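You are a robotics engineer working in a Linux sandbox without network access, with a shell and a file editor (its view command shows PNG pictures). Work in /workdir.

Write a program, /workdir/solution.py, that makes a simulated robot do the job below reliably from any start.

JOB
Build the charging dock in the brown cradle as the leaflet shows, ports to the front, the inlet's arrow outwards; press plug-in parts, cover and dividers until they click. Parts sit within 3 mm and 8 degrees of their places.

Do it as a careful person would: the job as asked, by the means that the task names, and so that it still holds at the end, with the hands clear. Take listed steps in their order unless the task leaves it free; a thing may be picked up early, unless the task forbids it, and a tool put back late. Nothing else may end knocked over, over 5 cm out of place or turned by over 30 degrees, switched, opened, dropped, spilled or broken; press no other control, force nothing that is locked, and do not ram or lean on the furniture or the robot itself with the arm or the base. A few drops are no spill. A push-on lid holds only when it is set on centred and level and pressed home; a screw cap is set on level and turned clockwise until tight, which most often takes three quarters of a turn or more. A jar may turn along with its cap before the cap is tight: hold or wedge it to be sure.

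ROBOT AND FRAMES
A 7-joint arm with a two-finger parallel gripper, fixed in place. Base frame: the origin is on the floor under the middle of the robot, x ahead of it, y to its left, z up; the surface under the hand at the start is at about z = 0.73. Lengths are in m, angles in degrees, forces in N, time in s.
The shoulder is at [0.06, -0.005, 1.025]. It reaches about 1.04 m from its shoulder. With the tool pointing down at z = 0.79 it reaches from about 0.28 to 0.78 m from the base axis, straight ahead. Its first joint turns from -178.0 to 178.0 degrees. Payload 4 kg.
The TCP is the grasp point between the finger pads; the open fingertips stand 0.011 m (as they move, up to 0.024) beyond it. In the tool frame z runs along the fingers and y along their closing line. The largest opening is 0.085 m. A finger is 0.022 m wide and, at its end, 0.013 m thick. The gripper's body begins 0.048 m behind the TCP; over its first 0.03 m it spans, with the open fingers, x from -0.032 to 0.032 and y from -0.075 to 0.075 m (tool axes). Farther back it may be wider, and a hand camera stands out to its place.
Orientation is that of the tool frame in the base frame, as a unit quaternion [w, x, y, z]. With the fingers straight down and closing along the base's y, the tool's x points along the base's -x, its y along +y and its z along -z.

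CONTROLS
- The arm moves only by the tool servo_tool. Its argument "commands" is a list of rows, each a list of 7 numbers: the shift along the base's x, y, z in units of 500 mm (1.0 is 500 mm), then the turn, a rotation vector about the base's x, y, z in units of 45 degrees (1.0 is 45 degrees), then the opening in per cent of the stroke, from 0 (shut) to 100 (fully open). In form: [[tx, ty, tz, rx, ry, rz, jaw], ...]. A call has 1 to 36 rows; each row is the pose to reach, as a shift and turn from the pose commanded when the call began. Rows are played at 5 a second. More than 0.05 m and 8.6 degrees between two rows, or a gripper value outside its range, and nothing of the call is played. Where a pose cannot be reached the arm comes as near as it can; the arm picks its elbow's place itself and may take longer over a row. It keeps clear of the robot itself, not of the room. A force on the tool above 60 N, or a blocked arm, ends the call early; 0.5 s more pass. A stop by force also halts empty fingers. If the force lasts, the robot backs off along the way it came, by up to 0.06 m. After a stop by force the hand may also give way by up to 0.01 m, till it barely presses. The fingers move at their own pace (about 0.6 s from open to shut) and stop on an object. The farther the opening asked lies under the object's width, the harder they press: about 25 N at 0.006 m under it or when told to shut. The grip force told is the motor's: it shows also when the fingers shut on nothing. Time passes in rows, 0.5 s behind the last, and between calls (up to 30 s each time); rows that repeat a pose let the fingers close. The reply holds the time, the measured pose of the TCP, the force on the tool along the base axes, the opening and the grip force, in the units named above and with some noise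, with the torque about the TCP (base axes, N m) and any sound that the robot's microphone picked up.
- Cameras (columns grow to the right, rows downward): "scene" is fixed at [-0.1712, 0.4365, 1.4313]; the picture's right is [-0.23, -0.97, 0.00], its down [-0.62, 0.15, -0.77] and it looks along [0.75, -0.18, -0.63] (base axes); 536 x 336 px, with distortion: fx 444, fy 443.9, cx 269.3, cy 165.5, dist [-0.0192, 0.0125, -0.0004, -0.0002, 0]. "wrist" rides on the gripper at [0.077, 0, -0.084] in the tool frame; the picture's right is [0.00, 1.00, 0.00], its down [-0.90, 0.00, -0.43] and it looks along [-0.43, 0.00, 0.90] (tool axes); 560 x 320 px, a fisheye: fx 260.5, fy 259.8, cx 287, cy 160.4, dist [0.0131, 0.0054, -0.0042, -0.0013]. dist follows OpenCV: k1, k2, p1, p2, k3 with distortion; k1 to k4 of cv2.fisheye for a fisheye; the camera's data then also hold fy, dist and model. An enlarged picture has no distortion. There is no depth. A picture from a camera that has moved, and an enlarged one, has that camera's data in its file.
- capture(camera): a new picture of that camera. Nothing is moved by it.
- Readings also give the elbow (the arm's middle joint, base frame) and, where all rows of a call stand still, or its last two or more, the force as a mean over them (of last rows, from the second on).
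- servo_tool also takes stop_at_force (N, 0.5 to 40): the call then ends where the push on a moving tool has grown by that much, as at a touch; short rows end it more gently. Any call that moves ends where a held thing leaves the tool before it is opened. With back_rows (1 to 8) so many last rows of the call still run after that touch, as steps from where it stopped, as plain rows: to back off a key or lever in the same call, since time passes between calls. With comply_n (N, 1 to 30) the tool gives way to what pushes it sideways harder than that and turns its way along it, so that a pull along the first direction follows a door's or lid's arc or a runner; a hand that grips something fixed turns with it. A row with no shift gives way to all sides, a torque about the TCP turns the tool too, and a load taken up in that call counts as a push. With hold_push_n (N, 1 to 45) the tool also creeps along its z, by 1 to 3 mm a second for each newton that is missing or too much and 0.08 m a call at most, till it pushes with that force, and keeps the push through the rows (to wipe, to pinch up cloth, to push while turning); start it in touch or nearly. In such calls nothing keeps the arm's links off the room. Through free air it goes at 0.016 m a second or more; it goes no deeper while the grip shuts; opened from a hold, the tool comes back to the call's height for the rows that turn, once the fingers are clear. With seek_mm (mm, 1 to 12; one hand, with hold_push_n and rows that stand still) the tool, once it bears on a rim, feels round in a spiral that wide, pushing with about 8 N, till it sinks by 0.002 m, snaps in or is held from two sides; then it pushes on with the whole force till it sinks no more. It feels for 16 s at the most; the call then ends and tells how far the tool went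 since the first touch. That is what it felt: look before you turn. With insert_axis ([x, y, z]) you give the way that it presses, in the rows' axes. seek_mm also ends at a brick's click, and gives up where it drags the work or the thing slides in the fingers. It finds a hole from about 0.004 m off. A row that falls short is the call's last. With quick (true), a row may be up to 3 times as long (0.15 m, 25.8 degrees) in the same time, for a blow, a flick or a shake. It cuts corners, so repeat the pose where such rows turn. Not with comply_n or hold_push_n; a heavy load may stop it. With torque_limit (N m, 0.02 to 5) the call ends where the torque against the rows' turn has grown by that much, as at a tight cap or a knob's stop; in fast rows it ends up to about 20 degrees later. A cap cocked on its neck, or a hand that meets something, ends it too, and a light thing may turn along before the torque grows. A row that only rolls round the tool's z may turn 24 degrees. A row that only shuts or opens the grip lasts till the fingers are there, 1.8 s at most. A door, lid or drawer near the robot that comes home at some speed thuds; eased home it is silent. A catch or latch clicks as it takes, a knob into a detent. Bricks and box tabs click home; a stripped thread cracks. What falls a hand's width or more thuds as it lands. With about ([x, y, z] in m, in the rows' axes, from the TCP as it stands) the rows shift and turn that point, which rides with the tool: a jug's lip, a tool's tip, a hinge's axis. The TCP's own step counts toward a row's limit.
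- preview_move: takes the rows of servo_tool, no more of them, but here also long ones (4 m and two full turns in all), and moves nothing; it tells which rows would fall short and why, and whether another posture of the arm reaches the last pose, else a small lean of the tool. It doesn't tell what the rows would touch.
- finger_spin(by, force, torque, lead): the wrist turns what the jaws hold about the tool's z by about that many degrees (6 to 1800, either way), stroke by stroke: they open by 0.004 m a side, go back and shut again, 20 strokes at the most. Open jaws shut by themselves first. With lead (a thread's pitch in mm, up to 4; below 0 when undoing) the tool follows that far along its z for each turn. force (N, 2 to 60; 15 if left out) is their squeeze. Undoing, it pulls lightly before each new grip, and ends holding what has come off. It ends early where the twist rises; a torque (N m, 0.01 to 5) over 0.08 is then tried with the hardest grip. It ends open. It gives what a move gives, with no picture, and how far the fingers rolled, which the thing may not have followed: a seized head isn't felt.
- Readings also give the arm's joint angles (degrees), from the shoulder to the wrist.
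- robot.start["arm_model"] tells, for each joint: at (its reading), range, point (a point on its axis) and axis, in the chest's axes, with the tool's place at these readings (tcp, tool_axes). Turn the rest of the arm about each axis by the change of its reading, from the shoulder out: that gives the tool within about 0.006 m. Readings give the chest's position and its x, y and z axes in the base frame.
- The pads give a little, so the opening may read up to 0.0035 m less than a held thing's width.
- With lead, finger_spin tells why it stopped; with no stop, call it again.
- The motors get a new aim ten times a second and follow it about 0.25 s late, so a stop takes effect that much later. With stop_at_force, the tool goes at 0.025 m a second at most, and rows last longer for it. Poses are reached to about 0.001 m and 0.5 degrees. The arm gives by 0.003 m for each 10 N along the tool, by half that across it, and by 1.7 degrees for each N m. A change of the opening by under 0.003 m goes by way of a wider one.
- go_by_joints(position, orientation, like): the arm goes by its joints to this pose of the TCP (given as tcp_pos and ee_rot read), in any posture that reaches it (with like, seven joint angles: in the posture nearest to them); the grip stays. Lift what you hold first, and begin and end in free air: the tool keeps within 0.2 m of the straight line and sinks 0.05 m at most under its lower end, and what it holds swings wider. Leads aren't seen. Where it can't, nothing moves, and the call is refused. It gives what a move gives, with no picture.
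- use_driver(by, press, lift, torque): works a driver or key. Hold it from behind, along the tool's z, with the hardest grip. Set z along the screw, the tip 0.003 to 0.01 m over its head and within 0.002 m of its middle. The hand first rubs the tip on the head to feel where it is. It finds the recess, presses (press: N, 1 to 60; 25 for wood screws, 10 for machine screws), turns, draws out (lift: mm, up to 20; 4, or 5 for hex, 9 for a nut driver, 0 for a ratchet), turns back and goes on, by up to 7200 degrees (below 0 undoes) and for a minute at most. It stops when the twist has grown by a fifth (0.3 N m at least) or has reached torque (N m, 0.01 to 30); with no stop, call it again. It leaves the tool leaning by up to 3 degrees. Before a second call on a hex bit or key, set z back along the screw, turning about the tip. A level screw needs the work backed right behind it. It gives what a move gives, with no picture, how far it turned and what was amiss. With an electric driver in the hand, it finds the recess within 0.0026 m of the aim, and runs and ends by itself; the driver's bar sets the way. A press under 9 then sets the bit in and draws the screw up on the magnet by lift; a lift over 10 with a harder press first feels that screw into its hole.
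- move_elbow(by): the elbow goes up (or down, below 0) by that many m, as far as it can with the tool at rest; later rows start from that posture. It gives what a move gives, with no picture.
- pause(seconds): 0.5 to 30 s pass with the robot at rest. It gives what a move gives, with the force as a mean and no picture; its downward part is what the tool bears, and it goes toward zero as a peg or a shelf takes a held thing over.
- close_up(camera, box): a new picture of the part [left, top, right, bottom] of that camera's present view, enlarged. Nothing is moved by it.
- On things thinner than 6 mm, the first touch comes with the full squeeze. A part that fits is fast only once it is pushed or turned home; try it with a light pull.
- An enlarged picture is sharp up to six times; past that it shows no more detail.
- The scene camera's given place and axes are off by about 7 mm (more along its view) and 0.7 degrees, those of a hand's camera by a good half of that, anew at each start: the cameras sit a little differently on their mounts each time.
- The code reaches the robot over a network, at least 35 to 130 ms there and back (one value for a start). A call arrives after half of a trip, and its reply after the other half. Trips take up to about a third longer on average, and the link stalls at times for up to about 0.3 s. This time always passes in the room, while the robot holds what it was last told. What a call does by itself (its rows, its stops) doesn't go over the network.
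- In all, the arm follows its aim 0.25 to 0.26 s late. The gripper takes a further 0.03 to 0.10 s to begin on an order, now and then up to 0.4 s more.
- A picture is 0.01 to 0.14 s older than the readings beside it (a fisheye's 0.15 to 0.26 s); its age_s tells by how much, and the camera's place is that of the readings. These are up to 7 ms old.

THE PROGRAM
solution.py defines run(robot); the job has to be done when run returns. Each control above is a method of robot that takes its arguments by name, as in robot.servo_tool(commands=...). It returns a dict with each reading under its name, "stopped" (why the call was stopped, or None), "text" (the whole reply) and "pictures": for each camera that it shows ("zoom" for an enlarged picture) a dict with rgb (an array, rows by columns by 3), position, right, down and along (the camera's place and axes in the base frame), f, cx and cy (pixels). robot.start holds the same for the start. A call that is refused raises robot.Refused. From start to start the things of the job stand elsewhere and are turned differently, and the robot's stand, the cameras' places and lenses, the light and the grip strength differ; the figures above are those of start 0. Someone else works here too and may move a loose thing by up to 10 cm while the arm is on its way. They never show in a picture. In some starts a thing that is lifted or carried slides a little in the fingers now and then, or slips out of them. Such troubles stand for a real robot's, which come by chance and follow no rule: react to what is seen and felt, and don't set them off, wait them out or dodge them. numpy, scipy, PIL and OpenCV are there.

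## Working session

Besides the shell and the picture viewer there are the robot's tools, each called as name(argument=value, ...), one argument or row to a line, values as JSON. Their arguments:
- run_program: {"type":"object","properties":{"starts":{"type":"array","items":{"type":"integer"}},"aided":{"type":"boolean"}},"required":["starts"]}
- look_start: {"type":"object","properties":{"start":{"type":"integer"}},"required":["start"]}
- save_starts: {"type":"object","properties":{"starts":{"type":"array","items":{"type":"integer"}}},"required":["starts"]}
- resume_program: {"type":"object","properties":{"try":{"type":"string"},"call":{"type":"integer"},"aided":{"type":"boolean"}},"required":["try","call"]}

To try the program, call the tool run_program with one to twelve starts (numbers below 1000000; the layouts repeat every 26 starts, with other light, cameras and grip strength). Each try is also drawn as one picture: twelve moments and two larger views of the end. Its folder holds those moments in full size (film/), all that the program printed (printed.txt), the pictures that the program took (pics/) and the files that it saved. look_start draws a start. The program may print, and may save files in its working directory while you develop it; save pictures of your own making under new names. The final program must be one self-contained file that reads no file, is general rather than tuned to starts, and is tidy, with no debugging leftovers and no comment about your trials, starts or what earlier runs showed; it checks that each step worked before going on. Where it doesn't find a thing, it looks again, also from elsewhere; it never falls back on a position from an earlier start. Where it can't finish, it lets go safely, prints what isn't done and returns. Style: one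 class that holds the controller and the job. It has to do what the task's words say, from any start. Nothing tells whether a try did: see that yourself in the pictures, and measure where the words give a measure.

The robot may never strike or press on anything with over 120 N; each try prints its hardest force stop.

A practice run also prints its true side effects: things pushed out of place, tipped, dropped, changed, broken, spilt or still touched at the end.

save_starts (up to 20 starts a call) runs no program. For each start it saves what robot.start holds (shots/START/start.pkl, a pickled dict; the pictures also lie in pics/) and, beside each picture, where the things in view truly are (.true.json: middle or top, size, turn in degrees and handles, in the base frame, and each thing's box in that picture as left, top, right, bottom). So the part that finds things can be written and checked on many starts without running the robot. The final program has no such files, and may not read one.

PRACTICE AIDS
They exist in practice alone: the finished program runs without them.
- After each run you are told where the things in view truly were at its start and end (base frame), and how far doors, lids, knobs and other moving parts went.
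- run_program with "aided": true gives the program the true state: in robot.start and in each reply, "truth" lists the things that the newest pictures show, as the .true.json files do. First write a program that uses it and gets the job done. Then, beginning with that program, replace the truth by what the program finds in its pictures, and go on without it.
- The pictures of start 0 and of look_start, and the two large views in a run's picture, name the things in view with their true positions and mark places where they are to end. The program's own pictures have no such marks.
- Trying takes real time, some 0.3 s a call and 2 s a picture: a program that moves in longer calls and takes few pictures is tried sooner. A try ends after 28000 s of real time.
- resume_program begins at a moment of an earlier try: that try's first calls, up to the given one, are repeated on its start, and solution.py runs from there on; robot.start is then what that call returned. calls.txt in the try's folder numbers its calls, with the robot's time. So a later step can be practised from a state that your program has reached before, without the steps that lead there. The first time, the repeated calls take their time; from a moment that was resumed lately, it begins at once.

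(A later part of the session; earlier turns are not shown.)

run_program(
  starts=[200,541,1054],
  aided=true,
)

```text
start 200: the program ran to its end; ended at 496 s after 284 calls; force stops 0; side effects: none; picture: runs/037_start200/film.png
truly, at the start (base frame, m): dock case middle [0.151, 0.631, 0.738], turned 4.0 degrees; main board middle [0.682, 0.521, 0.739], turned -104.0 degrees; mains inlet middle [0.051, 0.564, 0.743], turned 163.0 degrees; insulating wall middle [0.171, 0.541, 0.751], turned -1.0 degrees; small fan middle [0.269, 0.637, 0.745], turned -170.0 degrees; fuse carrier middle [0.376, 0.428, 0.742], turned -83.0 degrees; heat sink middle [0.356, 0.638, 0.751], turned 95.0 degrees; heat sink middle [0.238, 0.413, 0.743], turned 121.0 degrees; blue port module middle [0.447, 0.422, 0.737], turned 9.0 degrees; orange port module middle [0.626, 0.65, 0.743], turned 167.0 degrees; blue port module middle [0.066, 0.485, 0.737], turned 97.0 degrees; blue port module middle [0.188, 0.416, 0.737], turned -55.0 degrees; orange port module middle [0.391, 0.624, 0.751], turned -161.0 degrees; dock cover middle [0.546, 0.497, 0.748], turned 115.0 degrees; teal divider middle [0.265, 0.538, 0.765], turned -1.0 degrees; teal divider middle [0.312, 0.537, 0.765], turned -1.0 degrees
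truly, at the end (base frame, m): dock case middle [0.391, 0.636, 0.746], turned 0.0 degrees; main board middle [0.682, 0.521, 0.739], turned -104.0 degrees; mains inlet middle [0.051, 0.564, 0.743], turned 163.0 degrees; insulating wall middle [0.171, 0.541, 0.751], turned -1.0 degrees; small fan middle [0.269, 0.637, 0.745], turned -170.0 degrees; fuse carrier middle [0.376, 0.428, 0.742], turned -83.0 degrees; heat sink middle [0.056, 0.72, 0.743], turned 136.0 degrees; heat sink middle [0.238, 0.413, 0.743], turned 121.0 degrees; blue port module middle [0.447, 0.422, 0.737], turned 9.0 degrees; orange port module middle [0.626, 0.65, 0.743], turned 167.0 degrees; blue port module middle [0.066, 0.485, 0.737], turned 97.0 degrees; blue port module middle [0.188, 0.416, 0.737], turned -55.0 degrees; orange port module middle [0.326, 0.481, 0.751], turned 179.0 degrees; dock cover middle [0.391, 0.636, 0.767], turned 0.0 degrees; teal divider middle [0.457, 0.635, 0.807], turned 0.0 degrees; teal divider middle [0.312, 0.537, 0.765], turned -1.0 degrees
rolled on latched None -1 missing 1
pitched 0 missing 1
rolled on popped None 0 missing 1
rolled on latched None -1 missing 2
pitched 0 missing 2
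rolled on popped None 0 missing 2
rolled on latched 18 0 missing 2
pitched 0 missing 2
rolled on popped 18 0 missing 2
rolled on latched 18 0 missing 2
pitched 0 missing 2
rolled on popped 18 0 missing 2
rolled on latched 30 0 missing 2
pitched 0 missing 2
rolled on popped 30 0 missing 2
rolled on latched 30 0 missing 2
pitched 0 missing 2
rolled on popped 30 0 missing 2

start 541: the program ran to its end; ended at 533 s after 315 calls; force stops 0; side effects: none; picture: runs/037_start541/film.png
truly, at the start (base frame, m): dock case middle [0.11, 0.686, 0.738], turned 107.0 degrees; main board middle [0.588, 0.652, 0.739], turned -177.0 degrees; mains inlet middle [0.217, 0.604, 0.743], turned 97.0 degrees; insulating wall middle [0.186, 0.534, 0.751], turned 0.0 degrees; small fan middle [0.227, 0.654, 0.745], turned 9.0 degrees; fuse carrier middle [0.381, 0.63, 0.75], turned 12.0 degrees; heat sink middle [0.274, 0.443, 0.743], turned -106.0 degrees; heat sink middle [0.316, 0.422, 0.743], turned 116.0 degrees; blue port module middle [0.453, 0.636, 0.746], turned 153.0 degrees; orange port module middle [0.176, 0.427, 0.743], turned 27.0 degrees; blue port module middle [0.314, 0.625, 0.746], turned -90.0 degrees; blue port module middle [0.4, 0.438, 0.738], turned -140.0 degrees; orange port module middle [0.457, 0.437, 0.743], turned 77.0 degrees; dock cover middle [0.58, 0.519, 0.748], turned 36.0 degrees; teal divider middle [0.28, 0.534, 0.765], turned 0.0 degrees; teal divider middle [0.327, 0.534, 0.765], turned 0.0 degrees
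truly, at the end (base frame, m): dock case middle [0.39, 0.636, 0.746], turned 0.0 degrees; main board middle [0.588, 0.652, 0.739], turned -177.0 degrees; mains inlet middle [0.217, 0.604, 0.743], turned 97.0 degrees; insulating wall middle [0.186, 0.533, 0.751], turned 0.0 degrees; small fan middle [0.227, 0.654, 0.745], turned 9.0 degrees; fuse carrier middle [0.137, 0.476, 0.75], turned 0.0 degrees; heat sink middle [0.274, 0.443, 0.743], turned -106.0 degrees; heat sink middle [0.316, 0.422, 0.743], turned 116.0 degrees; blue port module middle [0.424, 0.475, 0.751], turned 0.0 degrees; orange port module middle [0.176, 0.427, 0.743], turned 27.0 degrees; blue port module middle [0.341, 0.477, 0.751], turned -180.0 degrees; blue port module middle [0.4, 0.438, 0.738], turned -140.0 degrees; orange port module middle [0.457, 0.437, 0.743], turned 77.0 degrees; dock cover middle [0.39, 0.636, 0.767], turned 0.0 degrees; teal divider middle [0.457, 0.636, 0.807], turned 0.0 degrees; teal divider middle [0.327, 0.533, 0.765], turned 0.0 degrees
rolled on latched None -1 missing 1
pitched 0 missing 1
rolled on popped None 0 missing 1
rolled on latched None -1 missing 2
pitched 0 missing 2
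rolled on popped None 0 missing 2
rolled on latched 18 1 missing 1
pitched -1 missing 2
rolled on popped 18 0 missing 2
rolled on latched 18 0 missing 2
pitched 0 missing 2
rolled on popped 18 0 missing 2
rolled on latched 30 0 missing 2
pitched 0 missing 2
rolled on popped 30 0 missing 2
rolled on latched 30 0 missing 2
pitched 0 missing 2
rolled on popped 30 1 missing 1

start 1054: the program ran to its end; ended at 493 s after 241 calls; force stops 0; side effects: none; picture: runs/037_start1054/film.png
truly, at the start (base frame, m): dock case middle [0.394, 0.517, 0.738], turned -44.0 degrees; main board middle [0.677, 0.178, 0.739], turned 158.0 degrees; mains inlet middle [0.223, 0.526, 0.743], turned 33.0 degrees; insulating wall middle [0.332, 0.423, 0.751], turned -45.0 degrees; small fan middle [0.279, 0.526, 0.745], turned 126.0 degrees; fuse carrier middle [0.283, 0.321, 0.735], turned -43.0 degrees; heat sink middle [0.183, 0.428, 0.743], turned 48.0 degrees; heat sink middle [0.514, 0.381, 0.751], turned 126.0 degrees; blue port module middle [0.512, 0.129, 0.737], turned 68.0 degrees; orange port module middle [0.486, 0.647, 0.743], turned 0.0 degrees; blue port module middle [0.423, 0.183, 0.737], turned 19.0 degrees; blue port module middle [0.359, 0.461, 0.739], turned -48.0 degrees; orange port module middle [0.678, -0.003, 0.743], turned -119.0 degrees; dock cover middle [0.612, 0.111, 0.748], turned -45.0 degrees; teal divider middle [0.399, 0.356, 0.765], turned -45.0 degrees; teal divider middle [0.432, 0.323, 0.765], turned -45.0 degrees
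truly, at the end (base frame, m): dock case middle [0.549, 0.35, 0.746], turned -45.0 degrees; main board middle [0.677, 0.178, 0.739], turned 158.0 degrees; mains inlet middle [0.223, 0.526, 0.743], turned 33.0 degrees; insulating wall middle [0.332, 0.423, 0.751], turned -45.0 degrees; small fan middle [0.279, 0.526, 0.745], turned 126.0 degrees; fuse carrier middle [0.283, 0.321, 0.735], turned -43.0 degrees; heat sink middle [0.183, 0.428, 0.743], turned 48.0 degrees; heat sink middle [0.598, 0.01, 0.743], turned 45.0 degrees; blue port module middle [0.512, 0.129, 0.737], turned 68.0 degrees; orange port module middle [0.486, 0.647, 0.743], turned 0.0 degrees; blue port module middle [0.423, 0.183, 0.737], turned 19.0 degrees; blue port module middle [0.359, 0.461, 0.739], turned -48.0 degrees; orange port module middle [0.678, -0.003, 0.743], turned -119.0 degrees; dock cover middle [0.549, 0.35, 0.767], turned -45.0 degrees; teal divider middle [0.565, 0.334, 0.807], turned -45.0 degrees; teal divider middle [0.432, 0.323, 0.765], turned -45.0 degrees
rolled on latched None 0 missing 0
pitched 0 missing 0
rolled on popped None -1 missing 1
rolled on latched None -1 missing 2
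pitched 1 missing 1
rolled on popped None 0 missing 1
rolled on latched 18 1 missing 0
pitched 0 missing 0
rolled on popped 18 0 missing 0
rolled on latched 18 0 missing 0
pitched 0 missing 0
rolled on popped 18 0 missing 0
rolled on latched 30 -1 missing 1
pitched 1 missing 0
rolled on popped 30 -1 missing 1
rolled on latched 30 0 missing 1
pitched -1 missing 2
rolled on popped 30 1 missing 1
```

```bash
cd /workdir; cat src/60_job.py
```

```text
# ---------------------------------------------------------------- the controller and the job

REGRIP = 5.0
RAKE_LIFT = 30.0
PATIENCE = 1100.0


class Trouble(Exception):
    """A step did not go as planned; it may be tried anew."""


class OutOfSight(Trouble):
    """The hand's camera cannot be brought to see a place."""


class DockBuilder:
    """Finds the parts, plans a grip for each and builds the dock in the leaflet's order. Units: mm, degrees, N."""

    def __init__(self, robot):
        self.robot = robot
        model = robot.start['arm_model']
        shoulder = np.add(robot.start['chest position'], (*model['point'][0][:2], model['point'][1][2]))
        self.arm = Record(shoulder=1000 * shoulder, limits=np.array(model['range']))
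        self.lens = robot.start['pictures']['wrist']
        self.mount = CAMERA_ON_TOOL
        self.opening = STROKE
        self.bench = None
        self.things = [Record(kind=kind, shape=SHAPES[kind], pose=None, last=None, seat=None, searches=0, rakes=0, laid=False, failed=[])
                       for kind in [*BY_CRADLE, *(step.kind for step in STEPS)]]
        self.held = None
        self.unseen = NO_BOXES
        self.clicks = 0
        self.surveyed = []
        self.searched = []
        self.mirages = {}
        self.note(robot.start)
        self.aim = self.tool

    # ------------------------------------------------------------ moving

    def note(self, reply):
        """Takes in the readings of a reply."""
        w, x, y, z = reply['ee_rot']
        self.tool = pose(1000 * np.array(reply['tcp_pos']), Rotation.from_quat([x, y, z, w]).as_matrix())
        self.joints = np.array(reply['joint angles'], float)
        self.width = 1000 * reply['width']
        self.reply = self.listen(reply)
        return reply

    def listen(self, reply):
        """Keeps count of the parts that have snapped home and not popped out again."""
        sounds = reply.get('text', '').partition('heard:')[2].partition('\n')[0]
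        self.clicks += sounds.count('snap') - sounds.count('pop')
        return reply

    def play(self, shift, spin, shares, **options):
        """Plays rows that are shares of a shift and a turn, and keeps track of the commanded pose."""
        row = np.concatenate([np.divide(shift, 500), np.divide(spin, 45)])
        commands = [[*(share * row).tolist(), 100 * self.opening / STROKE] for share in shares]
        reply = self.note(self.robot.servo_tool(commands=commands, **options))
        gone = self.tool[:3, 3] - self.aim[:3, 3]
        share = gone @ shift / (np.dot(shift, shift) + 1e-9) if reply['stopped'] else 1
        self.aim = pose(self.aim[:3, 3] + share * np.array(shift), rotation(share * np.array(spin)) @ self.aim[:3, :3])
        astray = np.linalg.norm(self.aim[:3, 3] - self.tool[:3, 3]) > 2.5 + 0.4 * np.linalg.norm(reply['ft_force'])
        if astray or 'now the measured' in reply['text']:
            self.aim = self.tool
        return not reply['stopped']

    def move(self, goal, speed=60, **options):
        """Goes straight to a pose, easing in at the end; returns whether nothing stopped it."""
        shift, spin = goal[:3, 3] - self.aim[:3, 3], rotation_vector(goal[:3, :3] @ self.aim[:3, :3].T)
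        count = int(np.clip(np.ceil(max(np.linalg.norm(shift) / (0.2 * speed), np.linalg.norm(spin) / 5)), 1, 34))
        return self.play(shift, spin, [(i + 0.8) / count for i in range(count)] + [1], **options)

    def feel(self, goal, force, speed):
        """Goes straight towards a pose till the tool meets this force; returns whether it got there."""
        return self.move(goal, speed, stop_at_force=force)

    def rise(self, height, speed=60, **options):
        return self.move(shifted(self.aim, (0, 0, height)), speed, **options)

    def settle(self):
        self.note(self.robot.pause(seconds=0.5))

    def set_opening(self, opening):
        self.opening = float(np.clip(opening, 0, STROKE))
        self.play(np.zeros(3), np.zeros(3), [0])

    def obstacles(self, *but):
        """The boxes of the furniture and of all things that are not in the hand, leaving out some."""
        return np.vstack([placed(np.vstack([TABLE, FURNITURE]), self.bench), self.unseen, self.boxes_of_things(*but)])

    def boxes_of_things(self, *but):
        return np.vstack([NO_BOXES] + [placed(t.shape.boxes, t.pose) for t in self.things
                                       if t.pose is not None and not any(t is o for o in (self.held, *but))])

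    def load(self):
        """The boxes of the hand with what it holds, in the tool's frame."""
        boxes = hand_boxes(self.width)
        return boxes if self.held is None else np.vstack([boxes, placed(self.held.shape.boxes, self.held.in_hand)])

    def path(self, first, second, count):
        """So many stops, each a pose with its joint angles, on the way by the joints from one stop to another."""
        errors = [T[:3, 3] - tool_at(self.arm, q)[:3, 3] for T, q in (first, second)]
        return [(shifted(tool_at(self.arm, q), error), q)
                for error, q in zip(np.linspace(*errors, count), np.linspace(first[1], second[1], count))]

    def overhang(self, T):
        """How far a pose lies outside the part of the table where a falling part could be picked up again."""
        point, (low, high) = apply(inverse(self.bench), T[:3, 3])[:2], np.transpose(WORK_AREA)
        return max((low + 45 - point).max(), (point - high + 45).max(), 0)

    def route(self, goal, joints, over_table):
        """The stops of a clear way by the joints to a pose, a low one with a thing in the hand; None if there is none."""
        load, around = self.load(), self.obstacles()
        leeway = max(self.overhang(self.tool), self.overhang(goal)) + 10 if over_table else np.inf

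        def clear(first, second):
            sweep = np.abs(second[1] - first[1]).max()
            for T, _ in self.path(first, second, int(sweep / 3) + 4)[1:]:
                away = min(length(T[:3, 3] - end[:3, 3]) + 2 * angle_between(T, end) for end in (self.tool, goal))
                if self.overhang(T) > leeway or gap(placed(load, T), around, 45) < min(12 + sweep / 4, 40, away / 4):
                    return False
            return True

        def legs(first, second):
            stops = self.path(first, second, 13)
            points = np.array([T[:3, 3] for T, _ in stops])
            swing = length(points - np.linspace(points[0], points[-1], 13)).max()
            if swing < 150 and points[:, 2].min() > points[[0, -1], 2].min() - 25:
                return [second]
            return legs(first, stops[6]) + legs(stops[6], second)

        def stop(q):
            q = np.clip(q, self.arm.limits[:, 0] + 4, self.arm.limits[:, 1] - 4)
            return tool_at(self.arm, q), q

        def pairs_of(way):
            return list(itertools.pairwise([(self.tool, self.joints), *way, (goal, joints)]))

        def height_of(way):
            return max(T[2, 3] for pair in pairs_of(way) for T, _ in self.path(*pair, 5)) + 10 * len(way)

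        ends, E, ways = (self.joints, joints), np.eye(7), [[]]
        for by, joint in itertools.product((6, 12, 20, 30), (3, 5)):
            lifted = [q + by * (E[joint] * np.sign(q[joint]) - E[1]) for q in np.linspace(*ends, 11)]
            ways += [[stop(lifted[i]) for i in chosen] for chosen in ((5,), (1,), (9,), (0, 10))]
        for shoulder, elbow in ((40, 60), (30, 70), (30, 90), (15, 100), (0, 110)):
            ways.append([stop(np.array([q[0], shoulder, 0, elbow, *q[4:]])) for q in ends])
        for lift, count in itertools.product((10, 30, 55, 85, 120), (3, 4, 6)) if self.held else ():
            points = np.linspace(self.tool[:3, 3], goal[:3, 3], count) + (0, 0, lift)
            way = [stop(steered(self.arm, q, point)) for q, point in zip(np.linspace(*ends, count), points)]
            if all(q[3] > 12 for _, q in way) and np.isfinite(strain_of(self.arm, [T for T, _ in way])).all():
                ways += [way[1:-1], way]
        for pairs in map(pairs_of, sorted(ways, key=height_of) if self.held else ways):
            if all(clear(*pair) for pair in pairs):
                return [leg for pair in pairs for leg in legs(*pair)]
        return None

    def swing(self, goal, joints):
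        """Goes by the joints to a pose, or by rows along that way where this is refused; returns whether it got there."""
        x, y, z, w = Rotation.from_matrix(goal[:3, :3]).as_quat().tolist()
        try:
            self.note(self.robot.go_by_joints(position=(goal[:3, 3] / 1000).tolist(), orientation=[w, x, y, z], like=joints.tolist()))
            self.aim = self.tool if self.reply['stopped'] else pose(goal[:3, 3], self.tool[:3, :3])
        except self.robot.Refused:
            trace('refused', self.joints, joints.round(), goal[:3, 3].round())
            stops = self.path((self.tool, self.joints), (goal, joints), int(np.abs(joints - self.joints).max() / 25) + 2)
            for T in [T for T, _ in stops[1:-1]] + [goal]:
                if not self.move(T, 120) or length(T[:3, 3] - self.tool[:3, 3]) > 10:
                    break
        if self.reply['stopped']:
            stopped = self.reply['stopped']
            self.rise(15)
            raise Trouble('the arm was stopped on its way: ' + stopped)
        return length(goal[:3, 3] - self.tool[:3, 3]) < 5 and angle_between(goal, self.tool) < 3

    def draw_away(self):
        """Goes a short straight way to where the hand has more room."""
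        load, around = self.load(), self.obstacles()

        def merit(way):
            stops = [shifted(self.aim, share * way) for share in (0, 0.3, 0.6, 1)]
            rooms = [gap(placed(load, T), around, 60) for T in stops]
            if min(rooms) < min(rooms[0], 10) - 0.5 or way[2] and stops[-1][2, 3] > TABLE_HEIGHT + 300:
                return -np.inf
            return rooms[-1] / 5 + way[2] / 30 - 2 * strain_of(self.arm, stops[1:]).max() - self.overhang(stops[-1]) / 10

        best = max((turn(2, heading) @ (aside, 0, up) for heading in range(0, 360, 30) for aside, up in ((0, 60), (30, 50), (55, 25), (60, 0))), key=merit)
        if np.isfinite(merit(best)):
            trace('draw away', best.round())
            self.feel(shifted(self.aim, best), 10, 60)

    def travel(self, goal, then=()):
        """Goes to a pose through free air, in a posture that also suits the poses that follow it."""
        q, strain = postures(self.arm, [goal, *then], 0)
        jumps = np.abs(np.diff(q, axis=0)).max(2).sum(0) if len(then) else 0
        cost = strain.max(0) + np.abs(q[0] - self.joints).max(1) / 150 + jumps / 60
        cost = np.where(np.isfinite(cost), cost, 100 + strain[0])
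        choices = [q[0, i] for i in np.argsort(cost)[:4] if np.isfinite(cost[i])]
        for attempt in range(self.held is None, 4):
            if attempt > 1 and choices:
                self.draw_away()
            for joints in choices:
                legs = self.route(goal, joints, over_table=attempt == 0)
                if legs and all(self.swing(*leg) for leg in legs):
                    return
        raise Trouble('there is no clear way for the arm')

    # ------------------------------------------------------------ looking

    def snap(self, point, size):
        """An enlarged picture from the hand, of a field of about this size round a point."""
        local = apply(inverse(self.tool @ self.mount), point)
        distance, lens = np.linalg.norm(local), self.lens
        middle = (lens['cx'], lens['cy']) + lens['f'] * np.arccos(local[2] / distance) * unit(local[:2])
        limit = np.array(lens['rgb'].shape[1::-1])
        half = np.clip(lens['f'] * np.arctan(size / 2 / distance), 40, limit.min() / 2)
        middle = np.clip(middle, half, limit - half)
        picture = self.robot.close_up(camera='wrist', box=[*map(float, middle - half), *map(float, middle + half)])
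        picture = self.listen(picture)['pictures']['zoom']
        tool = pose(self.tool[:3, 3], camera_of(picture)[:3, :3] @ CAMERA_ON_TOOL[:3, :3].T)
        hand = grown(finger_boxes(self.width), 1.0 if self.held else 3.0)
        view = make_view(picture['rgb'], tool @ self.mount, picture['f'], picture['cx'], picture['cy'], distance,
                         placed(hand, inverse(self.mount)))
        view.tool = tool
        return view

    def look(self, points, size, distance, slant=20, unlike=(), but=(), room=20, across=None):
        """Goes to where the hand's camera has a clear view of some points, unlike other views, and takes a picture.

        across is a direction that the view should have, either way round.
        """
        points = np.reshape(points, (-1, 3))
        middle, load, around = points.mean(0), self.load(), self.obstacles(*but)
        options = np.array(list(itertools.product(range(0, 360, 20), (3, 15, 27, 40, 52), (8, 20), (1, 1.3))))
        tools = np.array([outlook(middle, h, s, distance * far, up) for h, s, up, far in options])
        eyes = tools[:, :3, :3] @ CAMERA_ON_TOOL[:3, 3] + tools[:, :3, 3]
        q, strain = postures(self.arm, tools)
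        cost = (strain + np.abs(q - self.joints).max(2) / 100).min(1)
        cost += np.abs(options[:, 1] - slant) / 15 + options[:, 2] / 20 + 4 * options[:, 3]
        if across is not None:
            cost += 15 * np.maximum(0.6 - np.abs(unit(eyes - middle) @ across), 0)
        for view in unlike:
            apart = np.degrees(np.arccos(np.clip(unit(eyes - middle) @ unit(view.camera[:3, 3] - middle), -1, 1)))
            turned = np.array([angle_between(T, view.tool) for T in tools])
            cost += np.maximum(40 - apart, 0) / 4 + np.maximum(80 - turned, 0) / (30 if size > 200 else 100)
        usable = []
        for i in np.argsort(cost):
            if np.isinf(cost[i]) or len(usable) > 2 and cost[i] > sorted(usable)[2][0]:
                break
            if gap(placed(load, tools[i]), self.obstacles(), room + 1) > room:
                usable.append((cost[i] + 8 * hidden(points, eyes[i], around).mean(), i))
        for _, i in sorted(usable)[:3]:
            try:
                self.travel(tools[i])
                self.settle()
                return self.snap(middle, size)
            except Trouble as trouble:
                print('Looking from elsewhere:', trouble)
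        raise OutOfSight('there is no place to look from')

    def find_bench(self):
        """The cradle's rough pose, from the fixed camera."""
        rows, columns = self.robot.start['pictures']['scene']['rgb'].shape[:2]
        picture = self.robot.close_up(camera='scene', box=[0, 0, columns, rows])['pictures']['zoom']
        views = [make_view(picture['rgb'], camera_of(picture), picture['f'], picture['cx'], picture['cy'], 1000)]
        seeds = peaks(views, 'brown', level_grid(np.eye(4), (-900, 1000), (-1000, 1000), TABLE_HEIGHT, 8), [12], 70)
        starts = [flat(x, y, TABLE_HEIGHT, yaw) for x, y, _ in seeds[:5] for yaw in range(0, 360, 20)]
< truncated lines 273-330 >
...))
            trace('calibrated', differ(CAMERA_ON_TOOL, self.mount), '%.2f' % borne_out)
            if reach < 8 and borne_out > 0.65:
                break
        if borne_out < 0.55:
            raise Trouble("the hand's camera could not be calibrated")
        self.bench = cradle.pose
        guesses = nearby(leaflet.shape, self.bench @ BY_CRADLE['leaflet'], views)
        leaflet.pose = best_fit(leaflet.shape, guesses, views, NO_BOXES, LEVEL, (5, 3, 1.5))[1]
        if not self.take_stock(views):
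            self.take_stock(self.survey())

    def find_tray(self, views):
        """Brings the tray's pose up to date, if these pictures show it."""
        tray = self.one('tray')
        near, screens = views_of(tray.shape, tray.pose, views), self.boxes_of_things(tray)
        found = [best_fit(tray.shape, [tray.pose], near, screens, LEVEL, (4, 2, 1.2, 0.7))]
        if found[0][0] < 0.7:
            found += self.seek('tray', 1, views, level_grid(self.bench, *WORK_AREA, 0, 6), tray, *self.loose())
        trace('tray', *['%.2f %s' % (score, differ(tray.pose, T)) for score, T in found])
        score, T = max(found, key=lambda f: f[0])
        tray.pose = T if score > 0.5 else tray.pose

    def take_stock(self, views, area=None):
        """Checks the loose things against pictures of the work area or a part of it, and looks there for the missing ones.

        Returns whether all of these were made out well.
        """
        everywhere, tray, scores = area is None, self.one('tray'), [1]
        area, self.unseen = level_grid(self.bench, *WORK_AREA, 0, 3) if everywhere else area, NO_BOXES
        if plumb(area[::8, ::8].reshape(-1, 3), placed(tray.shape.boxes, tray.pose)).sum() > 12:
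            self.find_tray(views)
        for thing in self.loose():
            if thing.pose is not None and (everywhere or within(area, apply(thing.pose, thing.shape.middle))):
                near = views_of(thing.shape, thing.pose, views)
                if len(near) > 1:
                    score, thing.last = best_fit(thing.shape, [thing.pose], near, self.boxes_of_things(thing), STANDING)
                    thing.pose = thing.last if score > 0.66 else None
        for kind in COUNTS:
            missing = [thing for thing in self.loose(kind) if thing.pose is None]
            guesses = [thing.last for thing in missing if thing.last is not None]
            for score, T in self.seek(kind, len(missing), views, area, guesses=guesses) if missing else ():
                trace('found', kind, '%.2f' % score, apply(inverse(self.bench) @ T, SHAPES[kind].middle).round(), T[2, :3])
                if score > 0.47:
                    apart = [999 if thing.last is None else length((thing.last - T)[:3, 3]) for thing in missing]
                    missing.pop(int(np.argmin(apart))).pose = T
                    scores.append(score)
            scores += [0] * len(missing)
        return min(scores) > 0.6

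    def search_near(self, thing):
        """Takes stock within a hand's length of where a thing was last."""
        x, y, _ = apply(inverse(self.bench) @ thing.last, thing.shape.middle)
        point, views = apply(self.bench, (*np.clip((x, y), *np.transpose(WORK_AREA) + [[60], [-60]]), 0)), []
        for slant in (10, 30, 30):
            views.append(self.look(point + (0, 0, 15), 330, 280, slant, views + self.searched, room=40))
        self.searched = [Record(camera=view.camera, tool=view.tool) for view in views[1:2]]
        reach = 130 + thing.shape.size.max() / 2
        self.take_stock(views, level_grid(flat(*point), *[(-reach, reach)] * 2, 0, 3))

    def locate(self, thing):
        """Makes sure of a loose thing's pose, searching farther and farther if it is gone; returns close pictures of it."""
        views = thing.pose is not None and self.inspect(thing)
        for wide in (False, True):
            if views:
                break
            if thing.pose is not None:
                print(f'The {thing.kind} is not where it was; looking round.')
                thing.pose, thing.last, thing.laid = None, thing.pose, False
            if wide:
                self.take_stock(self.survey())
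            elif thing.last is not None:
                self.search_near(thing)
            views = thing.pose is not None and self.inspect(thing)
        if not views:
            thing.pose, thing.last = None, thing.last if thing.pose is None else thing.pose
            raise Trouble(f'the {thing.kind} was not found')
        thing.searches = 0
        return views

    def inspect(self, thing):
        """Looks closely at a loose thing till its pose is sure; returns the pictures, or None if it is not there."""
        shape, views = thing.shape, []
        size, distance = (1.25 * shape.size[0], 240) if thing.kind in LARGE else (60 + shape.size.max(), 180)
        sided = thing.kind not in EITHER_WAY
        for slant in (15, 38, 38, 27):
            points = apply(thing.pose, shape.middle + 0.45 * shape.size * SIGNS)
            across = thing.pose[:3, TELLING_AXES[thing.kind]] if views and thing.kind in TELLING_AXES else None
            try:
                views.append(self.look(points, size, distance, slant, views, [thing], across=across))
            except OutOfSight:
                break
            if len(views) < 2:
                continue
            area = level_grid(flat(*points.mean(0)[:2], self.bench[2, 3]), *[(-size / 3, size / 3)] * 2, 0, 2)
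            screens = self.obstacles(thing)[1:]
            found = self.seek(thing.kind, 1, views, area, thing, guesses=[thing.pose])
            score, T = max(found + [best_fit(shape, [thing.pose], views, screens, odds=lambda T: 0.97)], key=lambda f: f[0])
            if score < 0.3 + 0.2 * (len(views) > 2):
                trace('inspect', thing.kind, '%.2f' % score)
                break
            if score > 0.5:
                thing.pose, sure = T, not sided or lead(thing.kind, T, views, screens) > 0.05
                trace('inspect', thing.kind, '%.2f lead %.2f' % (score, lead(thing.kind, T, views, screens)))
                if score > (0.69, 0.64, 0.55)[len(views) - 2] and (sure or len(views) == 4 and thing.kind not in LARGE):
                    return views
        self.mirages.setdefault(thing.kind, []).append(apply(thing.pose, shape.middle))
        return None

    # ------------------------------------------------------------ planning

    def places_for(self, seats, kind, turned):
        """The seats of a kind that are free, as places; with turned, each of them either way round."""
        places = []
        for seat, yaw in itertools.product([s for s in seats if s.kind == kind], (0, 180) if turned else (0,)):
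            host = self.one(seat.host)
            places.append(Record(host=host, seat=seat, local=seat.pose @ flat(0, 0, 0, yaw), steady=True))
            places[-1].pose = host.pose @ places[-1].local
        return places

    def free_stands(self, thing):
        """Slots of the tray in which a thing can be stood, the roomiest first."""
        places, others = self.places_for(STANDS, thing.kind, True), self.boxes_of_things(thing, self.one('tray'))
        room = [gap(placed(thing.shape.boxes, p.pose), others, 22) for p in places]
        return [places[i] for i in np.argsort(np.negative(room), kind='stable') if room[i] > 8][:8]

    def attitudes(self, thing, as_it_is):
        """The ways up in which a thing may be let go on the table, each with whether it will stay so."""
        R = thing.pose[:3, :3]
        steady = FACES_DOWN[3:5] if thing.kind in PLATES else FACES_DOWN[thing.kind in BLADED:]
        steady = np.unique([max(steady, key=lambda U: U[2] @ R[2])] + steady[:thing.kind not in LARGE + PLATES], axis=0)
        unsteady = [R] * as_it_is + ([pointing(0, 0) @ thing.in_hand[:3, :3]] if as_it_is and thing is self.held else [])
        if thing.kind in LARGE and as_it_is:
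            hinge, lean = unit(np.cross(R[:, 2], (0, 0, 1))), tilt_of(thing.pose)
            unsteady = [rotation(max(lean - left, 0) * hinge) @ R for left in (0, 20, 38)]
        if thing.kind in PLATES and abs(R[2, 0]) < 0.8:
            hinge, lean = unit(np.cross(R[:, 0], (0, 0, 1))), np.degrees(np.arcsin(R[2, 0]))
            unsteady = unsteady[1:] + [rotation((35 * side - lean) * hinge) @ R for side in SIDES]
        return [(U, True) for U in steady if not as_it_is] + [(U, False) for U in unsteady]

    def free_spots(self, thing, as_it_is):
        """Batch after batch of places on the bare table where a thing can be laid, as it is or else on a steady face."""
        shape, others = thing.shape, self.obstacles(thing)[1:]
        grid = level_grid(self.bench, (-335, 320), (-205, 150), 0, 10).reshape(-1, 3)
        for radius, first_yaw in ((540, 0), (660, 22), (600, 11), (450, 34)):
            awkward, places = np.abs(length((grid - self.arm.shoulder)[:, :2]) - radius) / 60, []
            awkward += np.maximum(-150 - apply(inverse(self.bench), grid)[:, 1], 0) / 30
            fresh = np.ones(len(grid), bool)
            for (R, steady), yaw in itertools.product(self.attitudes(thing, as_it_is), range(first_yaw, 360, 45)):
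                T = flat(0, 0, 0, yaw) @ resting(shape, R)
                room = gaps(placed(box(shape.middle, shape.size), T) + np.pad(grid, ((0, 0), (0, 12))), others, 50)
                best = np.argmax(room / 6 - awkward)
                if room[best] > 10:
                    places.append(Record(host=None, seat=None, pose=shifted(T, grid[best]), steady=steady))
                    fresh &= length(grid - grid[best]) > 60
            grid = grid[fresh] if fresh.any() else grid
            yield places

    def is_wedged(self, thing):
        """Whether a part stands on the tray with its blade caught in the wall of a pocket."""
        T = inverse(self.one('tray').pose) @ thing.pose
        inside = (POCKETS[:, 2:] / 2 - np.abs(T[:2, 3] - POCKETS[:, :2])).min(1).max()
        return thing.kind in BLADED and tilt_of(T) < 12 and abs(T[2, 3] - 8) < 2.5 and abs(inside) < 3.5

    def plan(self, thing, goals, grips):
        """The first move on the best way of bringing a thing to one of some places; without any, of putting it aside."""
        around = self.obstacles(thing)
        weakness = grips.weakness + sum(4 * (np.abs(grips.tools - T)[:, :3] / (0.3, 0.3, 0.3, 6) < 1).all((1, 2)) for T in thing.failed)

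        def rate(place, among=True):
            place.costs, place.margins, place.joints = grip_costs(self.arm, grips, place.pose, around, among)
            if place.seat and place.seat.clicks:
                place.costs += 6 * (1 + (place.pose @ grips.tools)[:, 2, 2])
            return place

        def best_move(start, places):
            moves = [Record(cost=np.inf)]
            for place in places:
                costs = start.costs + weakness + np.abs(place.joints - start.joints).max(1) / 150 + place.costs + place.rest
                i = costs.argmin()
                moves.append(Record(cost=costs[i], place=place, grip=grips.tools[i], width=grips.widths[i], rough=grips.rough,
                                    margins=(start.margins[i], place.margins[i]), risk=(start.costs + weakness)[i]))
            return min(moves, key=lambda move: move.cost)

        start = Record(pose=thing.pose, seat=None, costs=np.zeros(1), margins=np.zeros(1), joints=self.joints)
        if thing is not self.held and np.isinf(rate(start).costs).all():
            return None
        for goal in goals:
            rate(goal).rest = 4 * REGRIP * (np.abs(grips.tools[:, 0, 2]) > 0.3) * (thing.kind in PLATES)
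        places, move = list(goals), best_move(start, goals)
        stands = [] if grips.rough or thing is self.held and thing.tray_tried else self.free_stands(thing)
        batches = itertools.chain([stands], self.free_spots(thing, grips.rough))
        for enough in (2, 3.7, 6, 8, 12):
            if move.cost < enough * REGRIP:
                break
            onward = [place for place in places if place.steady]
            for place in next(batches):
                rate(place, True if goals and place.steady else np.isfinite(start.costs))
                if goals and place.steady:
                    place.rest = REGRIP + best_move(place, onward).cost
                else:
                    place.rest = REGRIP * (10 if goals else 3 if not place.steady else 1 + (abs(place.pose[2, 2]) < 0.9))
                places.append(place)
            move = best_move(start, places)
        return move if np.isfinite(move.cost) else None

    def plan_raking(self, thing):
        """The hand's first and last pose for raking a thing to where it has more room and can be gripped; each time anew."""
        own, around, strokes = placed(thing.shape.boxes, thing.pose), self.obstacles(thing), []
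        chance, up = np.random.default_rng(thing.rakes), np.array([0, 0, RAKE_LIFT])
        grip_sets = [grips_of(thing.kind)] + ([] if thing.kind in LARGE else [grabs_of(thing.shape, thing.pose)])

        def awkwardness(T):
            for grips in grip_sets:
                some = chance.random(len(grips.tools)) < (0.15 if grips.rough else 0.3)
                cost = grip_costs(self.arm, grips, T, around, some)[0].min() + REGRIP * grips.rough
                if cost < 16:
                    return cost
            return 16

        for heading in range(0, 360, 15):
            way = turn(2, heading)[:, 0]
            stops = [shifted(thing.pose, distance * way + (0, 0, 2)) for distance in range(0, 101, 10)]
            rooms = np.array([gap(placed(thing.shape.boxes, T), around[1:], 40) for T in stops])
            far = np.array([abs(length((T[:3, 3] - self.arm.shoulder)[:2]) - 540) / 40 + self.overhang(T) / 10 for T in stops])
            merits = np.where(np.minimum.accumulate(rooms) < min(rooms[0], 2) - 0.5, -np.inf, rooms / 6 - far)
            for i in {3 + merits[3:].argmax(), np.isfinite(merits).sum() - 1} if np.isfinite(merits[3]) else ():
                strokes.append((merits[i] - awkwardness(stops[i]) / 2 + chance.uniform(0, thing.rakes), 10 * i * way))
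        for _, stroke in sorted(strokes, key=lambda found: -found[0]):
            tools, costs = rake_starts(thing.shape, thing.pose, unit(stroke), chance)
            for shift in (0 * up, up / 3, up, stroke / 2, stroke, stroke + 2 * up):
                costs += strain_of(self.arm, pose(shift) @ tools) / 6
                best = np.argsort(costs)[:min(4000, np.isfinite(costs).sum())]
                tools, costs = tools[best], costs[best]
                room = room_for(pose(shift) @ tools, 0 * costs, 0, around if shift[:2].any() else np.vstack([around, own]))
                costs += np.where(room > 1, 3 / np.maximum(room, 1), np.inf)
            costs[room_for(pose(10 * unit(stroke)) @ tools, 0 * costs, 0, own) > -1.5] = np.inf
            if np.isfinite(costs).any():
                return tools[costs.argmin()], shifted(tools[costs.argmin()], stroke)
        return None
```

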